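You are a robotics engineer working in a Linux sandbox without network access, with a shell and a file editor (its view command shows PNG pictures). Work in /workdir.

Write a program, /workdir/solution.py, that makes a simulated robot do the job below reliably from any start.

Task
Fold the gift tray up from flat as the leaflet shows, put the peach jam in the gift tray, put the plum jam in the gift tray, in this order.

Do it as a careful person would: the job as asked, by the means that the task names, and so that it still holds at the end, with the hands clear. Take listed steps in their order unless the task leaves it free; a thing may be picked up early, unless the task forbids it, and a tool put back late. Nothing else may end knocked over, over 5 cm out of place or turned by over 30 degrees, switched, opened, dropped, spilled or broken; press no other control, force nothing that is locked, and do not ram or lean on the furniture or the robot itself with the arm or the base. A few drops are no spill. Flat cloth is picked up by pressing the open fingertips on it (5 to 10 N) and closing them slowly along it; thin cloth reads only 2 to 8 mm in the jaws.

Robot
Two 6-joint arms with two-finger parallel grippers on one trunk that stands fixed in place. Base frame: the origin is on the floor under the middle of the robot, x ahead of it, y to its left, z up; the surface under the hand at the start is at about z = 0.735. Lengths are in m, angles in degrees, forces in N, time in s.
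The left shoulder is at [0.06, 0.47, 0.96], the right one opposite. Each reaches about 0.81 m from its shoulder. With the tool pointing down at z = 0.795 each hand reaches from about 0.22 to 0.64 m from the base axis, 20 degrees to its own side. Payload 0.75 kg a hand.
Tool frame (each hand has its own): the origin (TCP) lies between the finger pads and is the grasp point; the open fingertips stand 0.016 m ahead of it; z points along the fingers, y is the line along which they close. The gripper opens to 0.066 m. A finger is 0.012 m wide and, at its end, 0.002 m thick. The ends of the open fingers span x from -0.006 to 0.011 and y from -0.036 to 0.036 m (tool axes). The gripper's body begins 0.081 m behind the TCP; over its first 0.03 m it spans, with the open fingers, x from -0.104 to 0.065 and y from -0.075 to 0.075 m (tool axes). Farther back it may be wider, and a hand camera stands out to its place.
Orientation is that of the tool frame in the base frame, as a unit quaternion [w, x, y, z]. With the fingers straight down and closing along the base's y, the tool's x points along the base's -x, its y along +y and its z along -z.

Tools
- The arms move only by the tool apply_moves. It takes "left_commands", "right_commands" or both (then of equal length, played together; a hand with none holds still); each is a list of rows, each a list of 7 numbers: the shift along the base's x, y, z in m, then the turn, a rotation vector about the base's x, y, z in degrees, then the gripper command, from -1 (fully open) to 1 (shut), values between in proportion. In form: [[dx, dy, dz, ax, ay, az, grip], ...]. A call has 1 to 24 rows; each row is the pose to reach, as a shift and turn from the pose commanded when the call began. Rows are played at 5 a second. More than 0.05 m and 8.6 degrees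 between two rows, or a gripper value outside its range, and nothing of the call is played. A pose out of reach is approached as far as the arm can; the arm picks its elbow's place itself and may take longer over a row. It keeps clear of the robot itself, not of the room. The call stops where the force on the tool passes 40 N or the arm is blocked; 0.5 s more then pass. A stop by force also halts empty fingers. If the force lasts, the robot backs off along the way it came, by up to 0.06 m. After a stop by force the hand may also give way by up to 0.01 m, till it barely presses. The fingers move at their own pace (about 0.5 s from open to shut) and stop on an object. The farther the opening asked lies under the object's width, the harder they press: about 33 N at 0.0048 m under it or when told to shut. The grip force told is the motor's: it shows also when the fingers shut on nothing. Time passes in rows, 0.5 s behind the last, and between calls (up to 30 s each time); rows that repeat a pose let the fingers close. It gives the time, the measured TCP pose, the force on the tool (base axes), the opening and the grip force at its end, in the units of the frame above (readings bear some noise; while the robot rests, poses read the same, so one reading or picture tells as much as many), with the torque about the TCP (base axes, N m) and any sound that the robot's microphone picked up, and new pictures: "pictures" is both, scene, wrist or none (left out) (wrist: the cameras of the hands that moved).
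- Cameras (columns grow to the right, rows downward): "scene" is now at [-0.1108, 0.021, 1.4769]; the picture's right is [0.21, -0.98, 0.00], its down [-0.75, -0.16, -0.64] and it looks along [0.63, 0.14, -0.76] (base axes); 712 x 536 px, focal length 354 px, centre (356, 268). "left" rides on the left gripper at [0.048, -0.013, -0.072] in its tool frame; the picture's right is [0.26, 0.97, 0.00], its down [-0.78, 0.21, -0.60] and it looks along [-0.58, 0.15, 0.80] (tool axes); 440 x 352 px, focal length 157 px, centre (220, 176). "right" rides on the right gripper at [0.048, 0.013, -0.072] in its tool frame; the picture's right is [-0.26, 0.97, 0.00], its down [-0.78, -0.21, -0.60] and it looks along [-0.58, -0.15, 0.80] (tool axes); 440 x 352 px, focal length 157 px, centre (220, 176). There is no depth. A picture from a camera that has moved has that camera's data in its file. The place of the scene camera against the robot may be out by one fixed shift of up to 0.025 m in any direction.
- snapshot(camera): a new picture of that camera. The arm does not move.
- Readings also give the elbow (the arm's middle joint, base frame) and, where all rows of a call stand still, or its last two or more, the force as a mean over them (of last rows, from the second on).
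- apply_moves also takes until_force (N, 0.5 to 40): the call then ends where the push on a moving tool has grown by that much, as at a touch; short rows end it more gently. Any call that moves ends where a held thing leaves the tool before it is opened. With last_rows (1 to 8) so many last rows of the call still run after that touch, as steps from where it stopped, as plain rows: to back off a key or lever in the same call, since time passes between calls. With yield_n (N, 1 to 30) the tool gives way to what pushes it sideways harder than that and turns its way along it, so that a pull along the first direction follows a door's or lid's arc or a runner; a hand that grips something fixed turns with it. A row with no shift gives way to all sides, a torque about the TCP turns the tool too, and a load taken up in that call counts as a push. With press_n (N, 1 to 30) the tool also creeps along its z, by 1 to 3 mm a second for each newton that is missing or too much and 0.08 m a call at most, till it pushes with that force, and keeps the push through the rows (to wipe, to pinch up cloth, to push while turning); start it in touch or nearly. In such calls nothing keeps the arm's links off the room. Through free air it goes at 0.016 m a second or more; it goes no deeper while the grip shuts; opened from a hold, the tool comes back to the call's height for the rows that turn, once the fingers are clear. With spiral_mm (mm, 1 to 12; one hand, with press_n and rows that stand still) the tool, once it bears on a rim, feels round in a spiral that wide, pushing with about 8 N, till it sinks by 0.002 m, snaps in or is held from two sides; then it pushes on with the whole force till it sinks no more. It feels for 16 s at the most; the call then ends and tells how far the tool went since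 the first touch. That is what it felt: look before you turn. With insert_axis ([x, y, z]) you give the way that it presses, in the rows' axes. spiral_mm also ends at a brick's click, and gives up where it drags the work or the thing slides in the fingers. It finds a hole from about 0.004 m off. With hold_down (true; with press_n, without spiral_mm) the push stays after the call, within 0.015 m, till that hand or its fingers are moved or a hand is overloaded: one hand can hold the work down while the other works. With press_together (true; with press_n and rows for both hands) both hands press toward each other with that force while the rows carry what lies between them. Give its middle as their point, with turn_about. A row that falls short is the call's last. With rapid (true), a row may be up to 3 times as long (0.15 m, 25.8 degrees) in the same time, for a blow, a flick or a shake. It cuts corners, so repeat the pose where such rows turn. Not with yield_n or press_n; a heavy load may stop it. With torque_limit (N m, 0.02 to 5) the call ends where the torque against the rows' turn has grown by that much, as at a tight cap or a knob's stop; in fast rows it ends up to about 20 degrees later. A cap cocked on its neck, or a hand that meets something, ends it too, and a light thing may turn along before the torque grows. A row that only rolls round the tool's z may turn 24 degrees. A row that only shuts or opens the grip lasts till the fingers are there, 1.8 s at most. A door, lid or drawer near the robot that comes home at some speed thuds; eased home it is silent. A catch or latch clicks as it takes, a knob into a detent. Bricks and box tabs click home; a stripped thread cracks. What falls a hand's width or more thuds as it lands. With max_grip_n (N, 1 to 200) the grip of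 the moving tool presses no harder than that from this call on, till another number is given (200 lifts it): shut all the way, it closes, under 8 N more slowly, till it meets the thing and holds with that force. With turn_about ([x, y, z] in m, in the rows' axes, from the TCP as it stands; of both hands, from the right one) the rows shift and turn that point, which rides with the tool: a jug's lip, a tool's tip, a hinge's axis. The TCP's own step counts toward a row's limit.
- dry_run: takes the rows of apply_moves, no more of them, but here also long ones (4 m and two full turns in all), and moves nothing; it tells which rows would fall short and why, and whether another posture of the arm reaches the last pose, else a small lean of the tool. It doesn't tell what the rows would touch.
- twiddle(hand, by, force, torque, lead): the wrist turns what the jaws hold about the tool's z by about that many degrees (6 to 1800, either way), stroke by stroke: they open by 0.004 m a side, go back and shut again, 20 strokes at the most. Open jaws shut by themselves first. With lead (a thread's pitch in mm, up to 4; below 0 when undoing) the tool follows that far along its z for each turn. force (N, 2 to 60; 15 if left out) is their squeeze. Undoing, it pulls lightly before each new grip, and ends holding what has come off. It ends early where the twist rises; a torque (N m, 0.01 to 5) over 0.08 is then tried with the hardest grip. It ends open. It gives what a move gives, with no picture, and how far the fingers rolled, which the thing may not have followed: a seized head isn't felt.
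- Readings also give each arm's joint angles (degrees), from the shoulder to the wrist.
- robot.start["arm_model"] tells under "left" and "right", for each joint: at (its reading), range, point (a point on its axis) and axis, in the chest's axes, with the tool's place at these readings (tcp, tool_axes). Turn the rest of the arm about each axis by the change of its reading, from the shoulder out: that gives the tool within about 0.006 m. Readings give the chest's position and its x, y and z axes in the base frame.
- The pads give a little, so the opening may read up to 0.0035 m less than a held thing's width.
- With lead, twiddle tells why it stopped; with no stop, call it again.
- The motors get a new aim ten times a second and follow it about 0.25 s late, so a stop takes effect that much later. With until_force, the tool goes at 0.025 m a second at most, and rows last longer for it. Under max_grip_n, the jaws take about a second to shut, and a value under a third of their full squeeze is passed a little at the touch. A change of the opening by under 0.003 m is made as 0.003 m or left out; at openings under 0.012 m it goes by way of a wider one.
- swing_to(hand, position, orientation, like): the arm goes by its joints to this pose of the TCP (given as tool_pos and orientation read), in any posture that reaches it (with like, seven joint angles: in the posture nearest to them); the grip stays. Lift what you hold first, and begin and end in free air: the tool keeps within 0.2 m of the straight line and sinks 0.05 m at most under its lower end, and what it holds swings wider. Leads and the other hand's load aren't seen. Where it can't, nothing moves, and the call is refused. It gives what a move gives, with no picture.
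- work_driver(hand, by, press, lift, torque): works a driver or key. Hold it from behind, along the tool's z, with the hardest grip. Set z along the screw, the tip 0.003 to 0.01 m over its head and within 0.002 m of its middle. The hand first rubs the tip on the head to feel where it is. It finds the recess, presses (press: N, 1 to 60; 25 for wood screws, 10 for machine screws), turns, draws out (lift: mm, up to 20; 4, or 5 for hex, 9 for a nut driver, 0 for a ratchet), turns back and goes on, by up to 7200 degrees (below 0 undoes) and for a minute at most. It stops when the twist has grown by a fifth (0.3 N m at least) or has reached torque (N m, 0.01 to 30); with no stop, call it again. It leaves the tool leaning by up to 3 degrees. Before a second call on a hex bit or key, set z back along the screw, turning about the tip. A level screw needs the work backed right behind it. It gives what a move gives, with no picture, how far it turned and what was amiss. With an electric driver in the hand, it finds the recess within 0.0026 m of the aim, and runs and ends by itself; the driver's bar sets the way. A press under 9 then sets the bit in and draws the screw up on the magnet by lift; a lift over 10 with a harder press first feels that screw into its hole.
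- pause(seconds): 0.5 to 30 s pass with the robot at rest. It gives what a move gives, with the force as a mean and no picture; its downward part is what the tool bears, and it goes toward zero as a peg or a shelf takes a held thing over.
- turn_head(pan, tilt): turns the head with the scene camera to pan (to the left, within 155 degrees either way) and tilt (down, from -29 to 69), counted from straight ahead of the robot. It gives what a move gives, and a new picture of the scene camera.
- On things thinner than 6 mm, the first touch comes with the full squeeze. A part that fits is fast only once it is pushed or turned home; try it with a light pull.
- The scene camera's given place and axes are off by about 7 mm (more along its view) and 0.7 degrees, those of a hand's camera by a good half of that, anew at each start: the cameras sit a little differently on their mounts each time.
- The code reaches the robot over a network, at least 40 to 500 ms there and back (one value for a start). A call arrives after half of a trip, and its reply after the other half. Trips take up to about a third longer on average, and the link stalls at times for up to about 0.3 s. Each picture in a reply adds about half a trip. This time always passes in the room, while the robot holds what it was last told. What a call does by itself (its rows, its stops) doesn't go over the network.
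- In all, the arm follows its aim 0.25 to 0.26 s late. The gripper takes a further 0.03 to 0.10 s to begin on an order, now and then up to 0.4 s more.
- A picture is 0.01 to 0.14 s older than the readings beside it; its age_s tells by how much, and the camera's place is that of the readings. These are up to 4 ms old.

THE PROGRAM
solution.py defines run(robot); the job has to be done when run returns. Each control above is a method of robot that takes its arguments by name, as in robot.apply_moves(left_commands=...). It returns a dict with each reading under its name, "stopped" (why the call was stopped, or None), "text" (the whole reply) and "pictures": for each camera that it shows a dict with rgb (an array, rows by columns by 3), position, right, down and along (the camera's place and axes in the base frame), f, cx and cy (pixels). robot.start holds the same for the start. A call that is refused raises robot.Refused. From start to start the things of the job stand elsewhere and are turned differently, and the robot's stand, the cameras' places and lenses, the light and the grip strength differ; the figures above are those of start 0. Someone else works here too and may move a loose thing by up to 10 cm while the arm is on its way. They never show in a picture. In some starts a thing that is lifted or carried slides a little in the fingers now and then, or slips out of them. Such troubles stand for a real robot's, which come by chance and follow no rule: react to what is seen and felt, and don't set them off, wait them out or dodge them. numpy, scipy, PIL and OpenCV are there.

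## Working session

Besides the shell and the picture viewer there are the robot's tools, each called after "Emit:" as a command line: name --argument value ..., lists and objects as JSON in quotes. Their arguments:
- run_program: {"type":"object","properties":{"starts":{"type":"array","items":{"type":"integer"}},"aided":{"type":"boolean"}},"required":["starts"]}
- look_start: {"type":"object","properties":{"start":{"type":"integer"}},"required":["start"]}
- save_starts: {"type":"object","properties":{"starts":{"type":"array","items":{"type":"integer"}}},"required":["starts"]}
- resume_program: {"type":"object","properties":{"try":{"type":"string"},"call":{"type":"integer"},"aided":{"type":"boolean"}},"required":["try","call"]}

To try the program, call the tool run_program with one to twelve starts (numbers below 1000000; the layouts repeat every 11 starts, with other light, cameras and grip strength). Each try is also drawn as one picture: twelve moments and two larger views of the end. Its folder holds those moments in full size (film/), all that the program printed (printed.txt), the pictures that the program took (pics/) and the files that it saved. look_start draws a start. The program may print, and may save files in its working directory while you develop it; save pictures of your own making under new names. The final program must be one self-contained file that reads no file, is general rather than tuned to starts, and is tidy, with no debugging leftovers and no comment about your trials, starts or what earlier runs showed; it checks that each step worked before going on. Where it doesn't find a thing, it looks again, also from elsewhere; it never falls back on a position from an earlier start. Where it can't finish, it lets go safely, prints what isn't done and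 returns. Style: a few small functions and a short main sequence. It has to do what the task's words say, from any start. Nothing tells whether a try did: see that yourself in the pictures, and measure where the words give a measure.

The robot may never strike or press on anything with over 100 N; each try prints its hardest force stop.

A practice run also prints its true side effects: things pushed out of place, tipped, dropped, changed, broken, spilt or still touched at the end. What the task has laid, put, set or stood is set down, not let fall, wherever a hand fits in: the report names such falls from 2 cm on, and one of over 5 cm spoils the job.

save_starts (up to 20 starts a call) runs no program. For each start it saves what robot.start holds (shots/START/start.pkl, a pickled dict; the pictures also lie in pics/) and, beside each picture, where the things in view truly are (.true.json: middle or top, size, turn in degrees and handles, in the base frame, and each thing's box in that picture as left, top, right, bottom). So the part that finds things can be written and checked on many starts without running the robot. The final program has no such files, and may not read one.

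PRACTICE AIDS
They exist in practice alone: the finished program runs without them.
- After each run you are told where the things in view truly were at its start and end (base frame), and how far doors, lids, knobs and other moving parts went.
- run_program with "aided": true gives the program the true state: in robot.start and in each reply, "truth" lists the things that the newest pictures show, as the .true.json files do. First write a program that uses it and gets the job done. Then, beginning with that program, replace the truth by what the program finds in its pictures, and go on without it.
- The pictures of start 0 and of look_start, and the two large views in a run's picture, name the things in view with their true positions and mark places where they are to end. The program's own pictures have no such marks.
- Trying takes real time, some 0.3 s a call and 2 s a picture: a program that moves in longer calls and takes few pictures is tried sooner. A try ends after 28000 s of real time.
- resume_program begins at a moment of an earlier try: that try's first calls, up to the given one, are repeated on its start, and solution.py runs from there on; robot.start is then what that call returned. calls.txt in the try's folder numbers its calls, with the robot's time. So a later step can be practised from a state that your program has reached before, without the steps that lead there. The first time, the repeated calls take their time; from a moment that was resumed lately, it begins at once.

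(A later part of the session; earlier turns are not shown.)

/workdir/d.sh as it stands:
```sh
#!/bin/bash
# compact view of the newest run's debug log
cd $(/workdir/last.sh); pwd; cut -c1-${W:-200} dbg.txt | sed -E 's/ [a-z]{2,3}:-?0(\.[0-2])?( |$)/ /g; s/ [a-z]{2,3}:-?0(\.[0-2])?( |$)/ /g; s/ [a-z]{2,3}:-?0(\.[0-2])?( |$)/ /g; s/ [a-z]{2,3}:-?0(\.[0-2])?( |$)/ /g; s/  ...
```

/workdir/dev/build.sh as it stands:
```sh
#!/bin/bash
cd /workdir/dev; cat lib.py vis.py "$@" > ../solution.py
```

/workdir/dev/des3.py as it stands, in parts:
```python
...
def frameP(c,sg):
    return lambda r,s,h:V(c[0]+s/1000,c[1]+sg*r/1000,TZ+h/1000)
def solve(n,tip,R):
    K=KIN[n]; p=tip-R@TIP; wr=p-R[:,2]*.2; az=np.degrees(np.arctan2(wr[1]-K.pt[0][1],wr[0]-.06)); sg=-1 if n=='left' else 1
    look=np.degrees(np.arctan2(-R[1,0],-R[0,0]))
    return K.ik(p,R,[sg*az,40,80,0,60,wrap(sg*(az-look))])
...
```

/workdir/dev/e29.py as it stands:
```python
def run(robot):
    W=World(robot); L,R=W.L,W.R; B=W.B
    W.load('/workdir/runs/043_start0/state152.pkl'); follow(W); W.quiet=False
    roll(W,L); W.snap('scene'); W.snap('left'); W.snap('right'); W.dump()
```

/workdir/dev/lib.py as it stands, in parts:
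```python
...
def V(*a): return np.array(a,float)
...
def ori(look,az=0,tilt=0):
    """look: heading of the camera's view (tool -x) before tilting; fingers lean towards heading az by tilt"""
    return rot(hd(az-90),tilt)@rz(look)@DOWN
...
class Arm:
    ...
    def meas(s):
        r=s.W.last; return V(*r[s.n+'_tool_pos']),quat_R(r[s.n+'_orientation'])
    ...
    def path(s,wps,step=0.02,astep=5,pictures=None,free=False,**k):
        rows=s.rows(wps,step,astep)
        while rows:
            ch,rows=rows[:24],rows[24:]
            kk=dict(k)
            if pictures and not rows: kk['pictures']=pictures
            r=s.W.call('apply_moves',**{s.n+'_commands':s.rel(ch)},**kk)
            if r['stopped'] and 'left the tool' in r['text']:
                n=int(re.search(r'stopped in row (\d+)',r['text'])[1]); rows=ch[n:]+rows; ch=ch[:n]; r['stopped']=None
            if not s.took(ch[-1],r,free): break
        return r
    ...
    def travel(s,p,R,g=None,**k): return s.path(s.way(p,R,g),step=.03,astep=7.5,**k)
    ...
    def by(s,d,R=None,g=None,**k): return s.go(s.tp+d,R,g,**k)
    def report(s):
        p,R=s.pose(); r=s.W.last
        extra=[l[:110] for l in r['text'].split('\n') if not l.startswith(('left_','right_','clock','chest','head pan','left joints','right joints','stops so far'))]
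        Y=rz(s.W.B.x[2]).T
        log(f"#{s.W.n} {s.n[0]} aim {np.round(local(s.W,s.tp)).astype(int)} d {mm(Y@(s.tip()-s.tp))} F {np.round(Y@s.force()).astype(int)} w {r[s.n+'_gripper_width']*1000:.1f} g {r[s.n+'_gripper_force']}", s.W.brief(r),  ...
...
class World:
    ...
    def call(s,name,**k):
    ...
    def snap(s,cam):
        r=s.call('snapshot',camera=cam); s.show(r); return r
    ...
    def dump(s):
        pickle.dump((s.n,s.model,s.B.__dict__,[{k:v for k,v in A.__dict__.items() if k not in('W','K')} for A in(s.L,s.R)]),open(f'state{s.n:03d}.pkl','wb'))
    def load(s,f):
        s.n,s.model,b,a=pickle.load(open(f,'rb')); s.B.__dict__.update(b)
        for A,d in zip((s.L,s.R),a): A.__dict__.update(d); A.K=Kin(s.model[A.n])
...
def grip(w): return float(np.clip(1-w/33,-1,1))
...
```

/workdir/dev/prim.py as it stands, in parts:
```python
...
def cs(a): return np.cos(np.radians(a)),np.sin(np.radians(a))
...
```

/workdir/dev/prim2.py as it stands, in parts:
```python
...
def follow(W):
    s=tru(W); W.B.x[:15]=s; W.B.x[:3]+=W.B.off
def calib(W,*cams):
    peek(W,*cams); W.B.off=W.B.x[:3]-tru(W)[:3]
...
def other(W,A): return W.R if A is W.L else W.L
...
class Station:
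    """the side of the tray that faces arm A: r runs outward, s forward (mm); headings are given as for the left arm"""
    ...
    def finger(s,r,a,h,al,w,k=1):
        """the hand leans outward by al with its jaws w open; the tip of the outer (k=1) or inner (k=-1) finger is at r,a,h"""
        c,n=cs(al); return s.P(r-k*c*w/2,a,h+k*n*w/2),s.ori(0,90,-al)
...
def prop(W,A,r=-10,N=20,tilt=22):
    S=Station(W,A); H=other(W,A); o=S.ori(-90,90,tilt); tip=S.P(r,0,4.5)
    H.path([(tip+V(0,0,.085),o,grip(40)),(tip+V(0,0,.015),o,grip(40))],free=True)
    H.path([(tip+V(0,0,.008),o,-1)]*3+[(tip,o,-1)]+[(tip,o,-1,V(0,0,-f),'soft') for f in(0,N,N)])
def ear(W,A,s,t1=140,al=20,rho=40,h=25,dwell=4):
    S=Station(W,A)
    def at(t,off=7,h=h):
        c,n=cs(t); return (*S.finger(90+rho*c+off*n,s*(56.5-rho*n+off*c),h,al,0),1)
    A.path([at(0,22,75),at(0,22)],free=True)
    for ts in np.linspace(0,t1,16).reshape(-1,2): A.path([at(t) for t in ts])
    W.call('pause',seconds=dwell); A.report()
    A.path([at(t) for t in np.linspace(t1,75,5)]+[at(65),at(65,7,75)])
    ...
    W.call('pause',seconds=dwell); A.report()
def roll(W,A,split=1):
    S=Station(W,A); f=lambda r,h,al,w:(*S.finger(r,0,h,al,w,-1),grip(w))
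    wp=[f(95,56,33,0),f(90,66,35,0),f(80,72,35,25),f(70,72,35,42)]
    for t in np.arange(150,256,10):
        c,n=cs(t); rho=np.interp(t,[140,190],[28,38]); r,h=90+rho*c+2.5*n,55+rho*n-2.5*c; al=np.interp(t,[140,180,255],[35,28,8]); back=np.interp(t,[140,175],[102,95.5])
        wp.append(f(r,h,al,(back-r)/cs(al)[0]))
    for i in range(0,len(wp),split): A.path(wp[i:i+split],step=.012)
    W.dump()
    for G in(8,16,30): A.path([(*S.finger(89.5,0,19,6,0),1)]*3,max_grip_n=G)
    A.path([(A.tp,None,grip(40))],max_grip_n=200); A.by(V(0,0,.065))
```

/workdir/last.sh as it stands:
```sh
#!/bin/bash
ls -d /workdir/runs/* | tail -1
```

Emit:
resume_program --try "043_start0" --call 152 --aided true

```text
start 0: the program ran to its end; ended at 341 s after 23 calls; force stops 0; side effects: none; picture: runs/044_start0/film.png
truly, at the start (base frame, m): gift tray middle [0.42, -0.012, 0.736], turned -66.0 degrees; peach jam middle [0.559, 0.241, 0.782], turned 71.0 degrees; gift tray inside top [0.423, -0.01, 0.738], turned -66.0 degrees; plum jam middle [0.461, 0.292, 0.782], turned 51.0 degrees; gift tray front wall middle [0.344, -0.047, 0.736], turned to -0.0 degrees (shut 90.0, open 0.0); gift tray right front ear middle [0.393, -0.15, 0.736], turned to -0.0 degrees (shut 90.0, open 0.0); gift tray left front ear middle [0.298, 0.058, 0.736], turned to -0.0 degrees (shut 90.0, open 0.0); gift tray right outer wall middle [0.469, -0.121, 0.736], turned to 0.0 degrees (shut 90.0, open 0.0); gift tray left outer wall middle [0.37, 0.097, 0.736], turned to 0.0 degrees (shut 90.0, open 0.0); gift tray right wall top middle [0.482, -0.148, 0.736], turned to -0.0 degrees (shut 90.0, open 0.0); gift tray back wall middle [0.495, 0.022, 0.736], turned to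 -0.0 degrees (shut 90.0, open 0.0); gift tray left wall top middle [0.358, 0.124, 0.736], turned to -0.0 degrees (shut 90.0, open 0.0); gift tray right inner wall middle [0.494, -0.175, 0.736], turned to -0.0 degrees (shut 90.0, open 0.0); gift tray right back ear middle [0.542, -0.083, 0.736], turned to -0.0 degrees (shut 90.0, open 0.0); gift tray left back ear middle [0.447, 0.126, 0.736], turned to 0.0 degrees (shut 90.0, open 0.0); gift tray left inner wall middle [0.345, 0.151, 0.736], turned to -0.0 degrees (shut 90.0, open 0.0)
truly, at the end (base frame, m): gift tray middle [0.337, -0.109, 0.736], turned 90.0 degrees; peach jam middle [0.559, 0.241, 0.782], turned 71.0 degrees; gift tray inside top [0.333, -0.109, 0.738], turned 90.0 degrees; plum jam middle [0.461, 0.292, 0.782], turned 51.0 degrees; gift tray back wall middle [0.274, -0.11, 0.763], turned to 77.3 degrees (shut 90.0, open 0.0); gift tray front wall middle [0.399, -0.109, 0.763], turned to 77.2 degrees (shut 90.0, open 0.0); gift tray right inner wall middle [0.336, -0.008, 0.799], turned to 60.0 degrees (shut 90.0, open 0.0); gift tray right wall top middle [0.336, 0.015, 0.783], turned to 37.6 degrees (shut 90.0, open 0.0); gift tray left outer wall middle [0.337, -0.229, 0.737], turned to 0.6 degrees (shut 90.0, open 0.0); gift tray right outer wall middle [0.336, 0.0, 0.758], turned to 53.7 degrees (shut 90.0, open 0.0); gift tray right back ear middle [0.298, -0.015, 0.766], turned to 79.2 degrees (shut 90.0, open 0.0); gift tray left back ear middle [0.275, -0.224, 0.761], turned to -0.7 degrees (shut 90.0, open 0.0); gift tray left front ear middle [0.4, -0.224, 0.761], turned to -1.0 degrees (shut 90.0, open 0.0); gift tray left wall top middle [0.337, -0.259, 0.737], turned to -0.1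 degrees (shut 90.0, open 0.0); gift tray left inner wall middle [0.337, -0.288, 0.737], turned to 0.0 degrees (shut 90.0, open 0.0); small jam board middle [0.51, 0.267, 0.741], turned 63.0 degrees
truly, parts that move: gift tray front wall turns from 90 (shut) to 0 (open) degrees: -0 at the start, -0 to 77.3 on the way, 77.2 at the end; gift tray right front ear turns from 90 (shut) to 0 (open) degrees: -0 at the start, -0 to 109.2 on the way, 79.2 at the end; gift tray left front ear turns from 90 (shut) to 0 (open) degrees: -0 at the start, -1 to -0 on the way, -1 at the end; gift tray right outer wall turns from 90 (shut) to 0 (open) degrees: 0 at the start, 0 to 94.6 on the way, 53.7 at the end; gift tray left outer wall turns from 90 (shut) to 0 (open) degrees: 0 at the start, 0 to 0.6 on the way, 0.6 at the end; gift tray right wall top turns from 90 (shut) to 0 (open) degrees: -0 at the start, -0 to 63.8 on the way, 37.6 at the end; gift tray back wall turns from 90 (shut) to 0 (open) degrees: -0 at the start, -0 to 77.8 on the way, 77.3 at the end; gift tray left wall top turns from 90 (shut) to 0 (open) degrees: -0 at the start, -0.1 to -0 on the way, -0.1 at the end
```

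```bash
cd /workdir; W=260 ./d.sh | tail -n +12
```

```text
#163 l aim [76 0 31] d [-3.6 -2.8 8.7] F [3 3 1] w 42.4 g 1.3 | [336 -107] 91 bw:76.7 fw:75.5 rbe:107 rfe:105 riw:55.3 row:93.8 rwt:52.3 stopped in row 1 (left hand): the held thing left the tool; the commanded pose is now the measured one
#164 l aim [77 0 27] d [-2.2 -4.2 14.5] F [9 5 4] w 38.0 g 1.1 | [337 -108] 91 bw:76.1 fw:75.1 rbe:94.7 rfe:95.4 riw:59.4 row:90 rwt:53.7
#165 l aim [80 0 23] d [-3.4 -4.9 17.2] F [16 10 4] w 32.0 g 3.8 | [337 -109] 91 bw:76.3 fw:75.6 rbe:98 rfe:98.2 riw:69.5 row:91.8 rwt:51.6
#166 l aim [82 0 20] d [-4.1 -5.6 18.5] F [5 2 0] w 25.6 g 6.3 | [337 -111] 91 bw:76.3 fw:75.9 rbe:93.1 rfe:93.1 riw:87.1 row:90.1 rwt:48.2 stopped in row 1 (left hand): the held thing left the tool; the commanded pose is now the measured one
#167 l aim [85 0 18] d [-3.8 -5.6 21.9] F [6 4 1] w 22.0 g 7.6 | [337 -110] 91 bw:76.4 fw:76.1 rbe:89 rfe:89 riw:96.3 row:88.4 rwt:45.8
#168 l aim [90 0 19] d [-6.1 -4.5 23.5] F [13 9 -1] w 21.2 g 6.4 | [336 -108] 90 bw:76.5 fw:76.3 rbe:89 rfe:89 riw:97 row:88.4 rwt:45.1
#169 l aim [90 0 19] d [-5.5 -5.2 23.1] F [7 4 1] w 18.8 g 13.3 | [337 -108] 90 bw:76.7 fw:76.6 rbe:89.2 rfe:89.2 riw:103 row:88.8 rwt:42.9
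#170 l aim [90 0 19] d [-4.8 -5.7 22.8] F [3 3 2] w 16.4 g 28.4 | [337 -108] 90 bw:77.2 fw:77.1 rbe:89.3 rfe:89.3 riw:111 row:89.2 rwt:40.1
#171 l aim [90 0 19] d [-4.8 -5.9 22.8] F [11 6 2] w 40.0 g 0.0 | [337 -108] 90 bw:77.3 fw:77.3 rbe:88.2 rfe:88.2 riw:83.6 row:85.3 rwt:42.6
#172 l aim [90 0 84] d [-7.6 -6.1 26.8] F [1 1 -7] w 40.0 g 0.0 | [337 -109] 90 bw:77.3 fw:77.2 rbe:79.2 rfe:79.2 riw:60 row:53.7 rwt:37.6
 TRUTH | [337 -109] 90 bw:77.3 fw:77.2 rbe:79.2 rfe:79.2 riw:60 row:53.7 rwt:37.6
 TRUTH | [337 -109] 90 bw:77.3 fw:77.2 rbe:79.2 riw:60 row:53.7 rwt:37.6
 TRUTH | [337 -109] 90 bw:77.3 fw:77.2 rbe:79.2 riw:60 row:53.7 rwt:37.6
175 341.1 s snapshot
```

```bash
cd /workdir/dev; python3 - <<'E'
s=open('lib.py').read()
s=s.replace("""rows=ch[n:]+rows; ch=ch[:n]; r['stopped']=None
""","""rows=ch[n-1:]+rows; s.p,s.R=s.meas(); s.report(); continue
""")
open('lib.py','w').write(s)
s=open('prim2.py').read()
s=s[:s.index('def roll(')]+'''def roll(W,A,split=1):
    S=Station(W,A); f=lambda r,h,al,w:(*S.finger(r,0,h,al,w,-1),grip(w))
    wp=[f(95,56,33,0),f(90,66,35,0),f(80,72,35,25),f(70,72,35,42)]
    for t in np.arange(150,256,15):
        c,n=cs(t); rho=np.interp(t,[140,190],[28,42]); r,h=90+rho*c+2.5*n,55+rho*n-2.5*c; al=np.interp(t,[140,180,255],[35,28,8]); back=np.interp(t,[140,175],[102,97])
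        wp.append((*f(r,h,al,(back-r)/cs(al)[0]),V(0,0,-np.interp(t,[170,210,255],[0,6,3]))))
    for i in range(0,len(wp),split): A.path(wp[i:i+split],step=.012)
    W.dump()
    for G in(8,16,30,200): A.path([(*S.finger(89.5,0,15,6,0),1)]*3,max_grip_n=G)
    for N in(10,20): A.path([(*S.finger(89.5,0,15,6,0),1,V(0,0,-N),'soft')]*3)
    W.snap('right'); W.dump()
    A.path([(A.tp,None,1),(A.tp,None,grip(40))],max_grip_n=200); A.by(V(0,0,.065))
'''
open('prim2.py','w').write(s)
E
./build.sh prim.py prim2.py e29.py
```

```text
(no output)
```

Emit:
resume_program --try "043_start0" --call 152 --aided true

```text
start 0: the program ran to its end; ended at 344 s after 25 calls; force stops 0; side effects: none; picture: runs/045_start0/film.png
truly, at the start (base frame, m): gift tray middle [0.42, -0.012, 0.736], turned -66.0 degrees; peach jam middle [0.559, 0.241, 0.782], turned 71.0 degrees; gift tray inside top [0.423, -0.01, 0.738], turned -66.0 degrees; plum jam middle [0.461, 0.292, 0.782], turned 51.0 degrees; gift tray front wall middle [0.344, -0.047, 0.736], turned to -0.0 degrees (shut 90.0, open 0.0); gift tray right front ear middle [0.393, -0.15, 0.736], turned to -0.0 degrees (shut 90.0, open 0.0); gift tray left front ear middle [0.298, 0.058, 0.736], turned to -0.0 degrees (shut 90.0, open 0.0); gift tray right outer wall middle [0.469, -0.121, 0.736], turned to 0.0 degrees (shut 90.0, open 0.0); gift tray left outer wall middle [0.37, 0.097, 0.736], turned to 0.0 degrees (shut 90.0, open 0.0); gift tray right wall top middle [0.482, -0.148, 0.736], turned to -0.0 degrees (shut 90.0, open 0.0); gift tray back wall middle [0.495, 0.022, 0.736], turned to -0.0 degrees (shut 90.0, open 0.0); gift tray left wall top middle [0.358, 0.124, 0.736],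 turned to -0.0 degrees (shut 90.0, open 0.0); gift tray right inner wall middle [0.494, -0.175, 0.736], turned to -0.0 degrees (shut 90.0, open 0.0); gift tray right back ear middle [0.542, -0.083, 0.736], turned to -0.0 degrees (shut 90.0, open 0.0); gift tray left back ear middle [0.447, 0.126, 0.736], turned to 0.0 degrees (shut 90.0, open 0.0); gift tray left inner wall middle [0.345, 0.151, 0.736], turned to -0.0 degrees (shut 90.0, open 0.0)
truly, at the end (base frame, m): gift tray middle [0.338, -0.104, 0.736], turned 91.0 degrees; peach jam middle [0.559, 0.241, 0.782], turned 71.0 degrees; gift tray inside top [0.334, -0.104, 0.738], turned 91.0 degrees; plum jam middle [0.461, 0.292, 0.782], turned 51.0 degrees; gift tray right inner wall middle [0.337, -0.003, 0.794], turned to 71.1 degrees (shut 90.0, open 0.0); gift tray back wall middle [0.277, -0.104, 0.763], turned to 81.0 degrees (shut 90.0, open 0.0); gift tray front wall middle [0.399, -0.103, 0.763], turned to 78.7 degrees (shut 90.0, open 0.0); gift tray right outer wall middle [0.336, 0.006, 0.758], turned to 52.6 degrees (shut 90.0, open 0.0); gift tray right back ear middle [0.3, -0.01, 0.765], turned to 80.1 degrees (shut 90.0, open 0.0); gift tray left outer wall middle [0.339, -0.224, 0.737], turned to 0.8 degrees (shut 90.0, open 0.0); gift tray left back ear middle [0.278, -0.219, 0.761], turned to -0.7 degrees (shut 90.0, open 0.0); gift tray left front ear middle [0.401, -0.218, 0.761], turned to -1.0 degrees (shut 90.0, open 0.0); gift tray left wall top middle [0.339, -0.254, 0.737], turned to 0.0 degrees (shut 90.0, open 0.0); gift tray left inner wall middle [0.34, -0.283, 0.738], turned to 0.1 degrees (shut 90.0, open 0.0); small jam board middle [0.51, 0.267, 0.741], turned 63.0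 degrees
truly, parts that move: gift tray front wall turns from 90 (shut) to 0 (open) degrees: -0 at the start, -0 to 81.3 on the way, 78.7 at the end; gift tray right front ear turns from 90 (shut) to 0 (open) degrees: -0 at the start, -0 to -0 on the way, -0 at the end; gift tray left front ear turns from 90 (shut) to 0 (open) degrees: -0 at the start, -1 to -0 on the way, -1 at the end; gift tray right outer wall turns from 90 (shut) to 0 (open) degrees: 0 at the start, 0 to 94.4 on the way, 52.6 at the end; gift tray left outer wall turns from 90 (shut) to 0 (open) degrees: 0 at the start, 0 to 1.2 on the way, 0.8 at the end; gift tray right wall top turns from 90 (shut) to 0 (open) degrees: -0 at the start, -0 to 62.8 on the way, 37.5 at the end; gift tray back wall turns from 90 (shut) to 0 (open) degrees: -0 at the start, -0 to 81.3 on the way, 81 at the end; gift tray left wall top turns from 90 (shut) to 0 (open) degrees: -0 at the start, -0.1 to -0 on the way, 0 at the end
```

```bash
cd /workdir; W=260 ./d.sh | tail -n +6
```

```text
#157 l aim [83 0 61] d [-0. -1. -0.8] F [12 9 4] w 42.0 g 0.1 | [335 -107] 91 bw:76.6 fw:73.9 rbe:91.5 riw:9.9 row:88.6 rwt:55
#158 l aim [78 0 54] d [0.1 -1.3 0.7] F [12 8 3] w 47.6 g 0.0 | [335 -107] 91 bw:77.1 fw:74.4 rbe:100 riw:13.7 row:92.3 rwt:58.1
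#159 l aim [74 0 45] d [0.5 -1.3 0.5] F [14 8 6] w 51.6 g 0.1 | [335 -107] 91 bw:77.3 fw:75.5 rbe:109 riw:23.3 row:94.2 rwt:62.8
#160 l aim [73 0 36] d [-0.5 -2.4 2.1] F [12 7 8] w 52.0 g 0.1 | [336 -107] 91 bw:77.1 fw:75.5 rbe:110 riw:48 row:94.4 rwt:54.7
#161 l aim [75 0 28] d [1.5 -1.5 -3.8] F [10 6 5] w 47.2 g 0.5 | [336 -107] 91 bw:76.2 fw:75.1 rbe:95 riw:83 row:90.8 rwt:46.8
#162 l aim [78 0 22] d [-0.5 -0.5 0.] F [11 6 7] w 40.4 g 1.0 | [336 -107] 91 bw:76.2 fw:75.3 rbe:89.3 riw:92.2 row:88.3 rwt:46.2
#163 l aim [78 0 22] d [2.1 -0.5 -1.9] F [1 1 2] w 28.4 g 24.1 | [336 -107] 91 bw:76.8 fw:76.1 rbe:89.3 riw:109 row:89.1 rwt:41.3 stopped in row 1 (left hand): the held thing left the tool; the commanded pose is now the measured one
#164 l aim [82 0 17] d [-1.9 -0.5 2.9] F [8 5 4] w 28.0 g 22.4 | [336 -107] 91 bw:77.1 fw:76.4 rbe:89.3 riw:110 row:89.2 rwt:40.9
#165 l aim [87 0 14] d [-4.4 -0.2 6.] F [14 8 0] w 24.4 g 21.4 | [336 -107] 91 bw:77.7 fw:77.1 rbe:89.4 riw:112 row:89.4 rwt:43.2
#166 l aim [90 0 15] d [-6.6 -0.5 7.8] F [13 9 -1] w 26.4 g 8.0 | [336 -105] 91 tilt1 bw:78.1 fw:77.7 rbe:89.3 riw:110 row:89.2 rwt:43.8
#167 l aim [90 0 15] d [-5.2 -0.7 8.1] F [6 3 0] w 23.2 g 14.6 | [336 -105] 91 tilt1 bw:78.4 fw:78.2 low:1.2 rbe:89.3 riw:112 row:89.3 rwt:44.7
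#168 l aim [90 0 15] d [-3.5 -3. 7.2] F [8 4 1] w 16.0 g 24.9 | [338 -107] 90 tilt1 bw:79.4 fw:79.2 rbe:89.5 riw:117 row:89.7 rwt:50.4
#169 l aim [90 0 15] d [-1.8 -3.8 5.6] F [2 0 -1] w 9.6 g 29.1 | [338 -108] 90 bw:80.3 fw:80.1 rbe:90 riw:123 row:90.5 rwt:54.6
#170 l aim [90 0 15] d [-0.7 -3. 3.3] F [-9 -6 10] w 8.8 g 26.0 | [338 -108] 90 tilt1 bw:80.8 fw:80.7 rbe:89.9 riw:122 row:90.5 rwt:57.6
#171 l aim [90 0 15] d [-0.6 -3.3 3.4] F [-13 -8 17] w 8.8 g 26.1 | [338 -108] 90 tilt1 bw:81.1 fw:81.1 rbe:89.9 riw:121 row:90.5 rwt:58.4
 TRUTH | [338 -108] 90 tilt1 bw:81.1 fw:81.1 rbe:89.9 riw:121 row:90.5 rwt:58.5
#173 l aim [90 0 15] d [-1.4 -1.6 3.6] F [6 2 2] w 40.0 g 0.0 | [337 -103] 90 bw:81.3 fw:81.3 rbe:89.1 riw:101 row:88 rwt:49.4
#174 l aim [90 0 80] d [-7. -4.5 13.] F [1 1 -7] w 40.0 g 0.1 | [338 -104] 91 bw:81 fw:78.7 rbe:80.1 riw:71.1 row:52.6 rwt:37.5
 TRUTH | [338 -104] 91 bw:81 fw:78.7 rbe:80.1 riw:71.1 row:52.6 rwt:37.5
 TRUTH | [338 -104] 91 bw:81 fw:78.7 rbe:80.1 riw:71.1 row:52.6
 TRUTH | [338 -104] 91 bw:81 fw:78.7 rbe:80.1 riw:71.1 row:52.6
177 344.2 s snapshot
```

```bash
cd /workdir/dev; cat > e30.py <<'E'
def run(robot):
    W=World(robot); L,R=W.L,W.R; B=W.B
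    W.load('/workdir/runs/045_start0/state172.pkl'); follow(W); W.quiet=False; A=L; S=Station(W,A)
    for k in range(2): W.call('pause',seconds=8); A.report()
    for k in range(5):
        A.path([(A.tp,None,grip(18),A.F,'soft')]*2); A.path([(A.tp,None,1,A.F,'soft')]*4)
    W.snap('right'); W.dump()
E
./build.sh prim.py prim2.py e30.py
```

```text
(no output)
```

Emit:
resume_program --try "045_start0" --call 172 --aided true

```text
start 0: the program ran to its end; ended at 372 s after 13 calls; force stops 0; side effects: gift tray is still touched; gift tray right side is still touched; gift tray right inner is still touched; picture: runs/046_start0/film.png
truly, at the start (base frame, m): gift tray middle [0.42, -0.012, 0.736], turned -66.0 degrees; peach jam middle [0.559, 0.241, 0.782], turned 71.0 degrees; gift tray inside top [0.423, -0.01, 0.738], turned -66.0 degrees; plum jam middle [0.461, 0.292, 0.782], turned 51.0 degrees; gift tray front wall middle [0.344, -0.047, 0.736], turned to -0.0 degrees (shut 90.0, open 0.0); gift tray right front ear middle [0.393, -0.15, 0.736], turned to -0.0 degrees (shut 90.0, open 0.0); gift tray left front ear middle [0.298, 0.058, 0.736], turned to -0.0 degrees (shut 90.0, open 0.0); gift tray right outer wall middle [0.469, -0.121, 0.736], turned to 0.0 degrees (shut 90.0, open 0.0); gift tray left outer wall middle [0.37, 0.097, 0.736], turned to 0.0 degrees (shut 90.0, open 0.0); gift tray right wall top middle [0.482, -0.148, 0.736], turned to -0.0 degrees (shut 90.0, open 0.0); gift tray back wall middle [0.495, 0.022, 0.736], turned to -0.0 degrees (shut 90.0, open 0.0); gift tray left wall top middle [0.358, 0.124, 0.736], turned to -0.0 degrees (shut 90.0, open 0.0); gift tray right inner wall middle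 [0.494, -0.175, 0.736], turned to -0.0 degrees (shut 90.0, open 0.0); gift tray right back ear middle [0.542, -0.083, 0.736], turned to -0.0 degrees (shut 90.0, open 0.0); gift tray left back ear middle [0.447, 0.126, 0.736], turned to 0.0 degrees (shut 90.0, open 0.0); gift tray left inner wall middle [0.345, 0.151, 0.736], turned to -0.0 degrees (shut 90.0, open 0.0)
truly, at the end (base frame, m): gift tray middle [0.336, -0.099, 0.737], turned 91.0 degrees; peach jam middle [0.559, 0.241, 0.782], turned 71.0 degrees; gift tray inside top [0.332, -0.099, 0.739], turned 91.0 degrees; gift tray right outer wall middle [0.334, -0.006, 0.763], turned to 90.4 degrees (shut 90.0, open 0.0); gift tray right inner wall middle [0.334, -0.012, 0.767], turned to 119.6 degrees (shut 90.0, open 0.0); gift tray right wall top middle [0.334, -0.009, 0.791], turned to 59.9 degrees (shut 90.0, open 0.0); gift tray right back ear middle [0.298, -0.01, 0.765], turned to 89.9 degrees (shut 90.0, open 0.0); gift tray back wall middle [0.276, -0.1, 0.764], turned to 81.9 degrees (shut 90.0, open 0.0); gift tray front wall middle [0.396, -0.097, 0.764], turned to 81.8 degrees (shut 90.0, open 0.0); gift tray left outer wall middle [0.339, -0.219, 0.738], turned to 0.2 degrees (shut 90.0, open 0.0); gift tray left back ear middle [0.279, -0.215, 0.763], turned to -0.7 degrees (shut 90.0, open 0.0); gift tray left front ear middle [0.399, -0.212, 0.763], turned to -0.9 degrees (shut 90.0, open 0.0); gift tray left wall top middle [0.34, -0.249, 0.739], turned to -0.1 degrees (shut 90.0, open 0.0); gift tray left inner wall middle [0.341, -0.278, 0.739], turned to -0.0 degrees (shut 90.0, open 0.0); small jam board middle [0.51, 0.267, 0.741], turned 63.0 degrees
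truly, parts that move: gift tray front wall turns from 90 (shut) to 0 (open) degrees: -0 at the start, -0 to 81.8 on the way, 81.8 at the end; gift tray right front ear turns from 90 (shut) to 0 (open) degrees: -0 at the start, -0 to -0 on the way, -0 at the end; gift tray left front ear turns from 90 (shut) to 0 (open) degrees: -0 at the start, -1 to -0 on the way, -0.9 at the end; gift tray right outer wall turns from 90 (shut) to 0 (open) degrees: 0 at the start, 0 to 94.4 on the way, 90.4 at the end; gift tray left outer wall turns from 90 (shut) to 0 (open) degrees: 0 at the start, 0 to 1.2 on the way, 0.2 at the end; gift tray right wall top turns from 90 (shut) to 0 (open) degrees: -0 at the start, -0 to 62.8 on the way, 59.9 at the end; gift tray back wall turns from 90 (shut) to 0 (open) degrees: -0 at the start, -0 to 81.9 on the way, 81.9 at the end; gift tray left wall top turns from 90 (shut) to 0 (open) degrees: -0 at the start, -0.1 to -0 on the way, -0.1 at the end
```

```bash
cd /workdir; W=260 ./d.sh
```

```text
/workdir/runs/046_start0
#173 l aim [90 5 15] d [-0. -2.9 3.3] F [-6 -4 15] w 8.8 g 26.3 | [337 -108] 90 tilt1 bw:81.7 fw:81.6 rbe:89.9 riw:120 row:90.4 rwt:59.9
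#174 l aim [90 5 15] d [0.3 -2.8 3.2] F [-4 -3 15] w 8.8 g 26.2 | [337 -107] 90 tilt1 bw:81.8 fw:81.8 rbe:89.9 riw:119 row:90.4 rwt:60.5
#175 l aim [90 5 15] d [4.5 0.5 -9.] F [0 1 4] w 18.0 g 0.2 | [336 -99] 91 bw:81.8 fw:81.7 rbe:89.4 riw:112 row:89.6 rwt:58.1
#176 l aim [90 5 15] d [5.3 0.9 -10.1] F [4 2 7] w 8.8 g 29.1 | [336 -102] 91 tilt1 bw:81.9 fw:81.8 rbe:89.9 riw:118 row:90.4 rwt:61.3
#177 l aim [90 5 15] d [7.1 2.4 -12.4] F [5 2 2] w 16.8 g 1.5 | [334 -97] 91 bw:81.8 fw:81.8 rbe:89.5 riw:114 row:89.8 rwt:56.9
#178 l aim [90 5 15] d [7.8 2.8 -12.4] F [6 2 3] w 8.8 g 31.7 | [335 -99] 91 bw:81.9 fw:81.8 rbe:89.9 riw:119 row:90.4 rwt:60.2
#179 l aim [90 5 15] d [7.9 2.9 -12.3] F [5 2 4] w 18.0 g 0.7 | [335 -95] 91 bw:81.9 fw:81.8 rbe:89.5 riw:113 row:89.7 rwt:56.4
#180 l aim [90 5 15] d [8.2 3. -12.3] F [0 0 6] w 8.8 g 29.0 | [335 -99] 91 tilt1 bw:81.9 fw:81.8 rbe:89.9 riw:119 row:90.4 rwt:60.6
#181 l aim [90 5 15] d [7.8 3.1 -12.3] F [0 -1 4] w 18.0 g 1.0 | [335 -95] 91 bw:81.9 fw:81.8 rbe:89.5 riw:113 row:89.7 rwt:56.5
#182 l aim [90 5 15] d [8.3 2.6 -12.3] F [13 7 4] w 8.8 g 33.0 | [336 -99] 91 bw:81.9 fw:81.8 rbe:89.9 riw:119 row:90.4 rwt:60.1
#183 l aim [90 5 15] d [7.9 2.9 -12.6] F [11 6 4] w 16.4 g 1.5 | [335 -96] 91 bw:81.9 fw:81.8 rbe:89.5 riw:115 row:89.9 rwt:56.5
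#184 l aim [90 5 15] d [8.2 2.6 -12.5] F [-10 -7 9] w 8.8 g 33.1 | [336 -99] 91 bw:81.9 fw:81.8 rbe:89.9 riw:120 row:90.4 rwt:59.9
 TRUTH | [336 -99] 91 bw:81.9 fw:81.8 rbe:89.9 riw:120 row:90.4 rwt:59.9
185 372.4 s snapshot
```

```bash
cd /workdir/dev; cat > des8.py <<'E'
__name__='x'
exec(open('/workdir/dev/des3.py').read())
def test(c,sg):
    n,m=('left','right') if sg>0 else ('right','left')
    P=frameP(c,sg); out=[]
    def w(r,a,h,al,w):
        cc,s=cs(al); q,e=solve(n,P(r-cc*w/2,a,h+s*w/2),ori(0,90*sg,-al)); return q,e
    for name,args in dict(lift=(210,0,0,12,60),scoop=(212,0,4,28,60),up=(212,0,70,28,60),ear=(130,78,25,20,0),ear2=(130,-78,75,20,0),earin=(62,35,25,20,0),stand=(97,0,56,35,0),end=(90,0,80,0,0)).items():
        q,e=w(*args); out.append('%s %s%s'%(name,np.round(q[1:5]).astype(int),' X' if e>1e-3 else ''))
    for name,(r,h,t) in dict(prop=(-20,4,22),propup=(-20,90,22),press=(-95,55,15)).items():
        q,e=solve(m,P(r,0,h),ori(-90*sg,90*sg,t)); out.append('%s %s%s'%(name,np.round(q[1:5]).astype(int),' X' if e>1e-3 else ''))
    print(c,n,'; '.join(out))
for c in((.335,-.11),(.335,-.09),(.36,-.09),(.335,-.03)):
    for sg in(1,-1): test(c,sg)
E
python3 des8.py; cat e25.py; python3 - <<'E'
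import json,glob
for n in range(11):
    t=json.load(open(glob.glob(f'/workdir/shots/{n}/pics/*scene.true.json')[0]))
    t=t if isinstance(t,list) else t.get('things',t)
    print(n,[(x['name'],x.get('centre') or x.get('middle'),x.get('yaw')) for x in t if 'board' in x['name']])
E
```

```text
(0.335, -0.11) left lift [38 95 12 38]; scoop [ 34 107  48  26]; up [ 25 107  36  33]; ear [48 74 19 46]; ear2 [ 27 101  16  35]; earin [53 64 15 48]; stand [37 94 48 28]; end [51 52  0 77]; prop [ 31 114  41  25]; propup [ 19 113  28  36]; press [ 18 122  22  33]
(0.335, -0.11) right lift [ 22 130  26  25]; scoop [ 21 134  61  31]; up [  9 134  46  39]; ear [ 29 111  32  36]; ear2 [  4 141  35  28]; earin [ 28 112  32  31]; stand [ 19 129  68  34]; end [ 20 110   0  50]; prop [57 61 16 45]; propup [48 59 13 54]; press [42 77 11 49]
(0.335, -0.09) left lift [36 99 13 36]; scoop [ 32 111  51  25]; up [ 23 110  38  33]; ear [45 79 21 44]; ear2 [ 25 106  18  33]; earin [49 70 17 45]; stand [35 98 51 28]; end [47 60  0 73]; prop [ 33 111  38  25]; propup [ 21 110  27  36]; press [ 20 119  21  34]
(0.335, -0.09) right lift [ 23 128  25  26]; scoop [ 22 133  62  30]; up [ 10 132  46  38]; ear [ 30 109  32  36]; ear2 [  5 138  34  27]; earin [ 30 109  31  32]; stand [ 20 127  68  32]; end [ 22 107   0  52]; prop [53 68 17 41]; propup [45 67 15 51]; press [39 83 12 46]
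(0.36, -0.09) left lift [38 95 13 39]; scoop [ 34 106  48  28]; up [ 25 106  37  35]; ear [48 72 20 47]; ear2 [ 27 102  18  35]; earin [52 64 16 49]; stand [37 94 48 31]; end [50 54  0 76]; prop [ 35 106  36  28]; propup [ 23 105  26  39]; press [ 22 114  21  36]
(0.36, -0.09) right lift [ 25 123  23  29]; scoop [ 24 128  57  32]; up [ 13 127  44  40]; ear [ 33 103  30  39]; ear2 [  8 134  33  30]; earin [ 32 104  29  35]; stand [ 23 122  64  35]; end [ 24 102   0  54]; prop [56 62 17 44]; propup [48 61 15 54]; press [42 78 12 49]
(0.335, -0.03) left lift [ 31 111  17  31]; scoop [ 28 120  59  26]; up [ 17 120  43  33]; ear [39 91 25 39]; ear2 [ 18 118  23  29]; earin [41 86 21 39]; stand [ 29 110  60  28]; end [37 80  0 63]; prop [38 99 30 28]; propup [27 98 22 39]; press [ 25 109  18  36]
(0.335, -0.03) right lift [ 26 120  21  28]; scoop [ 24 128  63  28]; up [ 13 127  46  35]; ear [ 34 102  28  37]; ear2 [ 11 129  29  27]; earin [35 99 26 34]; stand [ 24 120  66  30]; end [29 95  0 57]; prop [45 86 23 34]; propup [35 84 18 44]; press [32 97 14 40]
def run(robot):
    W=World(robot); L,R=W.L,W.R; B=W.B
    W.load('/workdir/runs/035_start0/state066.pkl'); follow(W)
    L.by(V(0,.08,0))
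    holder(W,L,-8,-15,N=15); overfold(W,L,70); unhold(W,R); follow(W)
    L.go(V(.36,.15,.9),ori(0,-90,15)); R.go(V(.4,-.14,.85),ori(0))
    carry(W,R,(.33,-.11),90-B.x[2],-90,0); follow(W); S=Station(W,L)
    R.travel(S.P(-10,0,90),S.ori(-90,90,22),g=1); L.travel(S.P(150,0,90),S.ori(0,90,-20),g=1); L.go(S.P(150,0,70));  calib(W,'left','right','scene'); W.dump()
    holder(W,L,-10,0,look=-90,N=20); ear(W,L,1); ear(W,L,-1); W.snap('scene'); W.dump()
0 []
1 [('small jam board', [0.569, 0.241, 0.741], 94.0)]
2 [('small jam board', [0.436, 0.269, 0.741], -45.0)]
3 [('small jam board', [0.499, 0.266, 0.741], 120.0)]
4 [('small jam board', [0.428, 0.255, 0.741], -129.0)]
5 []
6 [('small jam board', [0.546, 0.236, 0.741], 83.0)]
7 [('small jam board', [0.49, 0.291, 0.741], -129.0)]
8 [('small jam board', [0.42, 0.306, 0.741], -146.0)]
9 [('small jam board', [0.475, 0.235, 0.741], -87.0)]
10 [('small jam board', [0.431, 0.263, 0.741], -45.0)]
```

```bash
cd /workdir/dev; cat >> prim2.py <<'E'
def leave(W,A,g=None):
    S=Station(W,A); A.path([(S.P(200,0,110),None,g)])
def unprop(W,H): H.path([(H.tp,None,None,V(0,0,0),'soft'),(H.tp+V(0,0,.008),None,grip(40)),(H.tp+V(0,0,.085),None,None)])
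def press_ears(W,A,N=18,tilt=8):
    S=Station(W,A); H=other(W,A); o=S.ori(-90,90,tilt); e=W.B.x[7:9] if S.side==0 else W.B.x[5:7]; r=-90-37*cs(e.mean())[0]
    H.path([(S.P(r,0,90),o,grip(60)),(S.P(r,0,62),o,grip(60))],free=True); W.snap(H.n)
    H.path([(S.P(r,0,53),o),(S.P(r,0,53),o,None,V(0,0,-N*.6),'soft')])
    for w,h in((52,50),(44,47.5),(37,45.5)): H.path([(S.P(r,0,h),o,grip(w),V(0,0,-N),'soft')]*2)
    W.snap(H.n)
E
cat > e31.py <<'E'
def run(robot):
    W=World(robot); L,R=W.L,W.R; B=W.B
    W.load('/workdir/runs/040_start0/state113.pkl'); follow(W); W.quiet=False
    unprop(W,R); S=Station(W,R); R.travel(*S.finger(150,-78,100,20,0),g=1); L.travel(S.P(-20,0,90),S.ori(-90,90,22),g=grip(40))
    calib(W,'left','right','scene'); prop(W,R,-15); ear(W,R,-1); ear(W,R,1); unprop(W,L); W.dump()
    S=Station(W,L); L.travel(*S.finger(212,0,70,12,60),g=grip(60)); R.travel(S.P(-60,0,90),S.ori(-90,90,8),g=grip(60))
    calib(W,'left','right','scene'); W.dump(); press_ears(W,L); W.dump()
E
./build.sh prim.py prim2.py e31.py
```

```text
(no output)
```

Emit:
resume_program --try "040_start0" --call 113 --aided true

```text
start 0: the program ran to its end; ended at 319 s after 43 calls; force stops 0; side effects: gift tray left front ear is still touched; gift tray left back ear is still touched; picture: runs/047_start0/film.png
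truly, at the start (base frame, m): gift tray middle [0.42, -0.012, 0.736], turned -66.0 degrees; peach jam middle [0.559, 0.241, 0.782], turned 71.0 degrees; gift tray inside top [0.423, -0.01, 0.738], turned -66.0 degrees; plum jam middle [0.461, 0.292, 0.782], turned 51.0 degrees; gift tray front wall middle [0.344, -0.047, 0.736], turned to -0.0 degrees (shut 90.0, open 0.0); gift tray right front ear middle [0.393, -0.15, 0.736], turned to -0.0 degrees (shut 90.0, open 0.0); gift tray left front ear middle [0.298, 0.058, 0.736], turned to -0.0 degrees (shut 90.0, open 0.0); gift tray right outer wall middle [0.469, -0.121, 0.736], turned to 0.0 degrees (shut 90.0, open 0.0); gift tray left outer wall middle [0.37, 0.097, 0.736], turned to 0.0 degrees (shut 90.0, open 0.0); gift tray right wall top middle [0.482, -0.148, 0.736], turned to -0.0 degrees (shut 90.0, open 0.0); gift tray back wall middle [0.495, 0.022, 0.736], turned to -0.0 degrees (shut 90.0, open 0.0); gift tray left wall top middle [0.358, 0.124, 0.736], turned to -0.0 degrees (shut 90.0, open 0.0); gift tray right inner wall middle [0.494, -0.175, 0.736], turned to -0.0 degrees (shut 90.0, open 0.0); gift tray right back ear middle [0.542, -0.083, 0.736], turned to -0.0 degrees (shut 90.0, open 0.0); gift tray left back ear middle [0.447, 0.126, 0.736], turned to 0.0 degrees (shut 90.0, open 0.0); gift tray left inner wall middle [0.345, 0.151, 0.736], turned to -0.0 degrees (shut 90.0, open 0.0)
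truly, at the end (base frame, m): gift tray middle [0.326, -0.108, 0.736], turned 90.0 degrees; peach jam middle [0.559, 0.241, 0.782], turned 71.0 degrees; gift tray inside top [0.322, -0.108, 0.738], turned 90.0 degrees; plum jam middle [0.461, 0.292, 0.782], turned 51.0 degrees; gift tray left back ear middle [0.294, -0.205, 0.761], turned to 73.4 degrees (shut 90.0, open 0.0); gift tray left front ear middle [0.361, -0.202, 0.763], turned to 78.4 degrees (shut 90.0, open 0.0); gift tray left outer wall middle [0.327, -0.228, 0.737], turned to 0.3 degrees (shut 90.0, open 0.0); gift tray left wall top middle [0.327, -0.258, 0.737], turned to -0.1 degrees (shut 90.0, open 0.0); gift tray right inner wall middle [0.324, 0.071, 0.737], turned to 0.1 degrees (shut 90.0, open 0.0); gift tray left inner wall middle [0.327, -0.287, 0.737], turned to 0.0 degrees (shut 90.0, open 0.0); gift tray right wall top middle [0.325, 0.042, 0.737], turned to -0.1 degrees (shut 90.0, open 0.0); gift tray right outer wall middle [0.325, 0.012, 0.737], turned to 0.2 degrees (shut 90.0, open 0.0); gift tray right front ear middle [0.359, -0.013, 0.763], turned to 79.0 degrees (shut 90.0, open 0.0); gift tray right back ear middle [0.293, -0.014, 0.761], turned to 79.0 degrees (shut 90.0, open 0.0); gift tray back wall middle [0.27, -0.108, 0.763], turned to 90.6 degrees (shut 90.0, open 0.0); gift tray front wall middle [0.384, -0.107, 0.763], turned to 86.4 degrees (shut 90.0, open 0.0)
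truly, parts that move: gift tray front wall turns from 90 (shut) to 0 (open) degrees: -0 at the start, -0 to 87.5 on the way, 86.4 at the end; gift tray right front ear turns from 90 (shut) to 0 (open) degrees: -0 at the start, -0 to 79.1 on the way, 79 at the end; gift tray left front ear turns from 90 (shut) to 0 (open) degrees: -0 at the start, -1.1 to 139.7 on the way, 78.4 at the end; gift tray right outer wall turns from 90 (shut) to 0 (open) degrees: 0 at the start, 0 to 0.2 on the way, 0.2 at the end; gift tray left outer wall turns from 90 (shut) to 0 (open) degrees: 0 at the start, 0 to 0.4 on the way, 0.3 at the end; gift tray right wall top turns from 90 (shut) to 0 (open) degrees: -0 at the start, -0.1 to -0 on the way, -0.1 at the end; gift tray back wall turns from 90 (shut) to 0 (open) degrees: -0 at the start, -0 to 90.6 on the way, 90.6 at the end; gift tray left wall top turns from 90 (shut) to 0 (open) degrees: -0 at the start, -0.1 to -0 on the way, -0.1 at the end
```

```bash
cd /workdir; W=200 ./d.sh
```

```text
/workdir/runs/047_start0
#114 r aim [-11 2 90] d [-0.3 -0.5 -1.7] F [-1 2 -8] w 40.4 g 0.0 | [326 -108] 90 bw:77.9 fw:74.1 rbe:79 rfe:79.1
#115 r aim [-150 78 100] d [0.4 0.3 -1.8] F [6 -7 -4] w 0.0 g 23.6 | [326 -108] 90 bw:77.9 fw:74.1 rbe:79 rfe:79.1
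#116 l aim [20 0 90] d [0.4 -0.1 -0.9] F [14 8 2] w 40.0 g 0.2 | [326 -108] 90 bw:77.9 fw:74.1 rbe:79 rfe:79.1
 LOOK ('left', 'right', 'scene') 507 739 [326.5 -110.1] 89.5 w+:79~1 w-:74~1 e++:79~1 e+-:79~1 [0. -0.5 -0.2 2.3 -1. 0.4] [-0.7 -0.1 -0.2 -0.1 2.2 3.1]
 TRUTH | [326 -108] 90 bw:77.9 fw:74.1 rbe:79 rfe:79.1
 tip in tray left [19.6 -9. 90.5]
 tip in tray right [-151.6 70.9 97.4]
#120 l aim [15 0 20] d [0.5 0.1 -1.8] F [-4 -3 4] w 40.0 g 0.0 | [326 -108] 90 bw:77.9 fw:74.1 rbe:79 rfe:79.1
#121 l aim [15 0 4] d [-0.2 -0.2 1.] F [-4 -2 20] w 66.0 g 0.2 | [327 -108] 90 bw:77.9 fw:74.1 rbe:79 rfe:79.1
#122 r aim [-130 78 25] d [1.6 -1.5 1.8] F [1 -1 4] w 0.0 g 22.9 | [327 -108] 90 bw:78.4 fw:74.1 lbe:3 rbe:79 rfe:79.1
#123 r aim [-131 57 25] d [2.2 -0.6 1.] F [-5 9 6] w 0.0 g 23.2 | [327 -108] 90 bw:84.6 fw:74.1 lbe:27 rbe:79 rfe:79.1
#124 r aim [-129 44 25] d [0.8 -0.7 0.9] F [-5 9 5] w 0.0 g 22.5 | [327 -108] 90 bw:84.6 fw:74.1 lbe:40.6 rbe:79 rfe:79.1
#125 r aim [-122 32 25] d [0.4 -0.8 0.5] F [-5 9 4] w 0.0 g 23.1 | [327 -108] 90 bw:84.6 fw:74.1 lbe:54.9 rbe:79 rfe:79.1
#126 r aim [-113 23 25] d [0. -1.3 -0.3] F [-7 8 4] w 0.0 g 23.5 | [327 -108] 90 bw:84.6 fw:74.1 lbe:68 rbe:79 rfe:79.1
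#127 r aim [-101 18 25] d [-0.3 -0.7 -0.3] F [-7 8 3] w 0.0 g 23.2 | [327 -108] 90 bw:84.6 fw:74.1 lbe:81.6 rbe:79 rfe:79.1
#128 r aim [-88 16 25] d [-0.1 -0.6 -0.5] F [-7 8 4] w 0.0 g 22.8 | [327 -108] 90 bw:84.6 fw:74.1 lbe:98.8 rbe:79 rfe:79.1
#129 r aim [-75 19 25] d [0.2 -0.6 0.1] F [-8 6 4] w 0.0 g 22.9 | [327 -108] 90 bw:83.3 fw:74.1 lbe:118 rbe:79 rfe:79.1
#130 r aim [-64 25 25] d [0.1 -1.7 0.] F [-8 6 5] w 0.0 g 23.6 | [327 -108] 90 bw:81.4 fw:74.1 lbe:134 rbe:79 rfe:79.1
#131 r aim [-64 25 25] d [1.4 -2.7 0.4] F [-5 4 3] w 0.0 g 22.5 | [327 -108] 90 bw:81.2 fw:74.1 lbe:134 rbe:79 rfe:79.1
#132 r aim [-113 23 75] d [-0. -0.9 -1.9] F [0 2 -9] w 0.0 g 22.9 | [327 -108] 90 bw:78.8 fw:74.1 lbe:77.5 rbe:79 rfe:79.1
#133 r aim [-130 -78 25] d [-1.6 0.2 -1.] F [1 -1 5] w 0.0 g 22.9 | [327 -108] 90 bw:78.8 fw:74.1 lbe:77.5 rbe:79 rfe:79.1
#134 r aim [-131 -57 25] d [-1.1 -1.1 -2.2] F [4 -11 -7] w 0.0 g 23.3 | [327 -108] 90 bw:78.8 fw:86.8 lbe:77.5 lfe:15.1 rbe:79 rfe:79.1
#135 r aim [-129 -44 25] d [-0.8 -2.4 -1.] F [4 -12 -5] w 0.0 g 23.0 | [327 -108] 90 bw:78.8 fw:87.5 lbe:77.5 lfe:30.5 rbe:79 rfe:79.1
#136 r aim [-122 -32 25] d [-0.7 -2.7 -0.9] F [4 -10 -6] w 0.0 g 23.2 | [327 -108] 90 bw:78.8 fw:87.5 lbe:77.5 lfe:47.3 rbe:79 rfe:79.1
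#137 r aim [-113 -23 25] d [-0.8 -2.9 -1.2] F [5 -10 -6] w 0.0 g 23.1 | [327 -108] 90 bw:78.8 fw:87.5 lbe:77.5 lfe:63.2 rbe:79 rfe:79.1
#138 r aim [-101 -18 25] d [-0.8 -1.7 -1.4] F [-5 6 4] w 0.0 g 23.4 | [327 -108] 90 bw:78.8 fw:87.5 lbe:77.5 lfe:80 rbe:79 rfe:79.1
#139 r aim [-88 -16 25] d [-0.4 -2. -0.3] F [-7 7 6] w 0.0 g 23.5 | [327 -108] 90 bw:78.8 fw:86.2 lbe:77.5 lfe:102 rbe:79 rfe:79.1
#140 r aim [-75 -19 25] d [-0.2 -0.6 -0.6] F [-7 8 4] w 0.0 g 22.6 | [327 -108] 90 bw:78.8 fw:82 lbe:77.5 lfe:124 rbe:79 rfe:79.1
#141 r aim [-64 -25 25] d [-0.4 -0.5 -0.2] F [-8 8 4] w 0.0 g 23.0 | [327 -108] 90 bw:78.8 fw:75.8 lbe:77.5 lfe:139 rbe:79 rfe:79.1
#142 r aim [-64 -25 25] d [1.2 -1.1 0.] F [-6 5 2] w 0.0 g 23.2 | [327 -108] 90 bw:78.8 fw:74.4 lbe:77.5 lfe:140 rbe:79 rfe:79.1
#143 r aim [-113 -23 75] d [-0.2 -0.6 -2.4] F [0 2 -8] w 0.0 g 23.5 | [327 -108] 90 bw:78.8 fw:73.3 lbe:77.4 lfe:80.5 rbe:79 rfe:79.1
#144 l aim [15 0 90] d [0.4 -0.5 2.5] F [2 1 -6] w 40.0 g 0.0 | [324 -108] 90 bw:78.8 fw:73.3 lbe:77.4 lfe:80.4 rbe:79 rfe:79.1
#145 l aim [183 0 76] d [-0.7 -0.7 -0.8] F [-11 -8 -3] w 60.0 g 0.1 | [324 -108] 90 bw:78.8 fw:73.3 lbe:77.4 lfe:80.4 rbe:79 rfe:79.1
#146 r aim [-60 0 90] d [-0.3 -0.4 -0.4] F [-8 7 2] w 60.4 g 0.1 | [324 -108] 90 bw:78.8 fw:73.3 lbe:77.4 lfe:80.4 rbe:79 rfe:79.1
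 LOOK ('left', 'right', 'scene') 406 555 [324.5 -110.3] 89.5 w+:79~1 w-:73~1 e++:79~1 e+-:79~2 e-+:78~1 e--:80~1 i+:0~2 t-:0~2 i-:0~2 [0.1 -0.4 -0.2 2.1 -0.8 0.4] [-0.6 -0.1 -0.2 0. 1.8 3.2]
 TRUTH | [324 -108] 90 bw:78.8 fw:73.3 lbe:77.4 lfe:80.4 rbe:79 rfe:79.1
 tip in tray left [183.6 -2.4 75.2]
 tip in tray right [-58.7 -3.1 90.1]
#150 r aim [-97 0 62] d [-0.2 -1.1 0.9] F [3 -2 4] w 60.4 g 0.0 | [324 -108] 90 bw:78.8 fw:73.3 lbe:77.4 lfe:80.4 rbe:79 rfe:79.1
 TRUTH | [324 -108] 90 bw:78.8 fw:73.3 lbe:77.4 lfe:80.4 rbe:79 rfe:79.1
#152 r aim [-97 0 53] d [0.2 -0.5 0.2] F [-3 3 11] w 59.6 g 0.1 | [326 -108] 91 bw:78.8 fw:76.8 lbe:76.9 lfe:80.5 rbe:79 rfe:79.1
#153 r aim [-97 0 50] d [-0.5 -0.6 0.9] F [1 -2 23] w 49.6 g 0.1 | [326 -108] 91 bw:82.1 fw:79.3 lbe:76.3 lfe:80 rbe:79 rfe:79.1
#154 r aim [-97 0 48] d [-1.5 -0.3 1.] F [-3 3 19] w 42.4 g 0.0 | [326 -108] 90 bw:86.4 fw:83.1 lbe:74.4 lfe:78.5 rbe:79 rfe:79.1
#155 r aim [-97 0 46] d [-2.1 -0.2 0.1] F [-2 0 20] w 35.6 g 0.0 | [326 -108] 90 bw:90.6 fw:86.3 lbe:73.4 lfe:78.4 rbe:79 rfe:79
 TRUTH | [326 -108] 90 bw:90.6 fw:86.4 lbe:73.4 lfe:78.4 rbe:79 rfe:79
156 318.6 s snapshot
```

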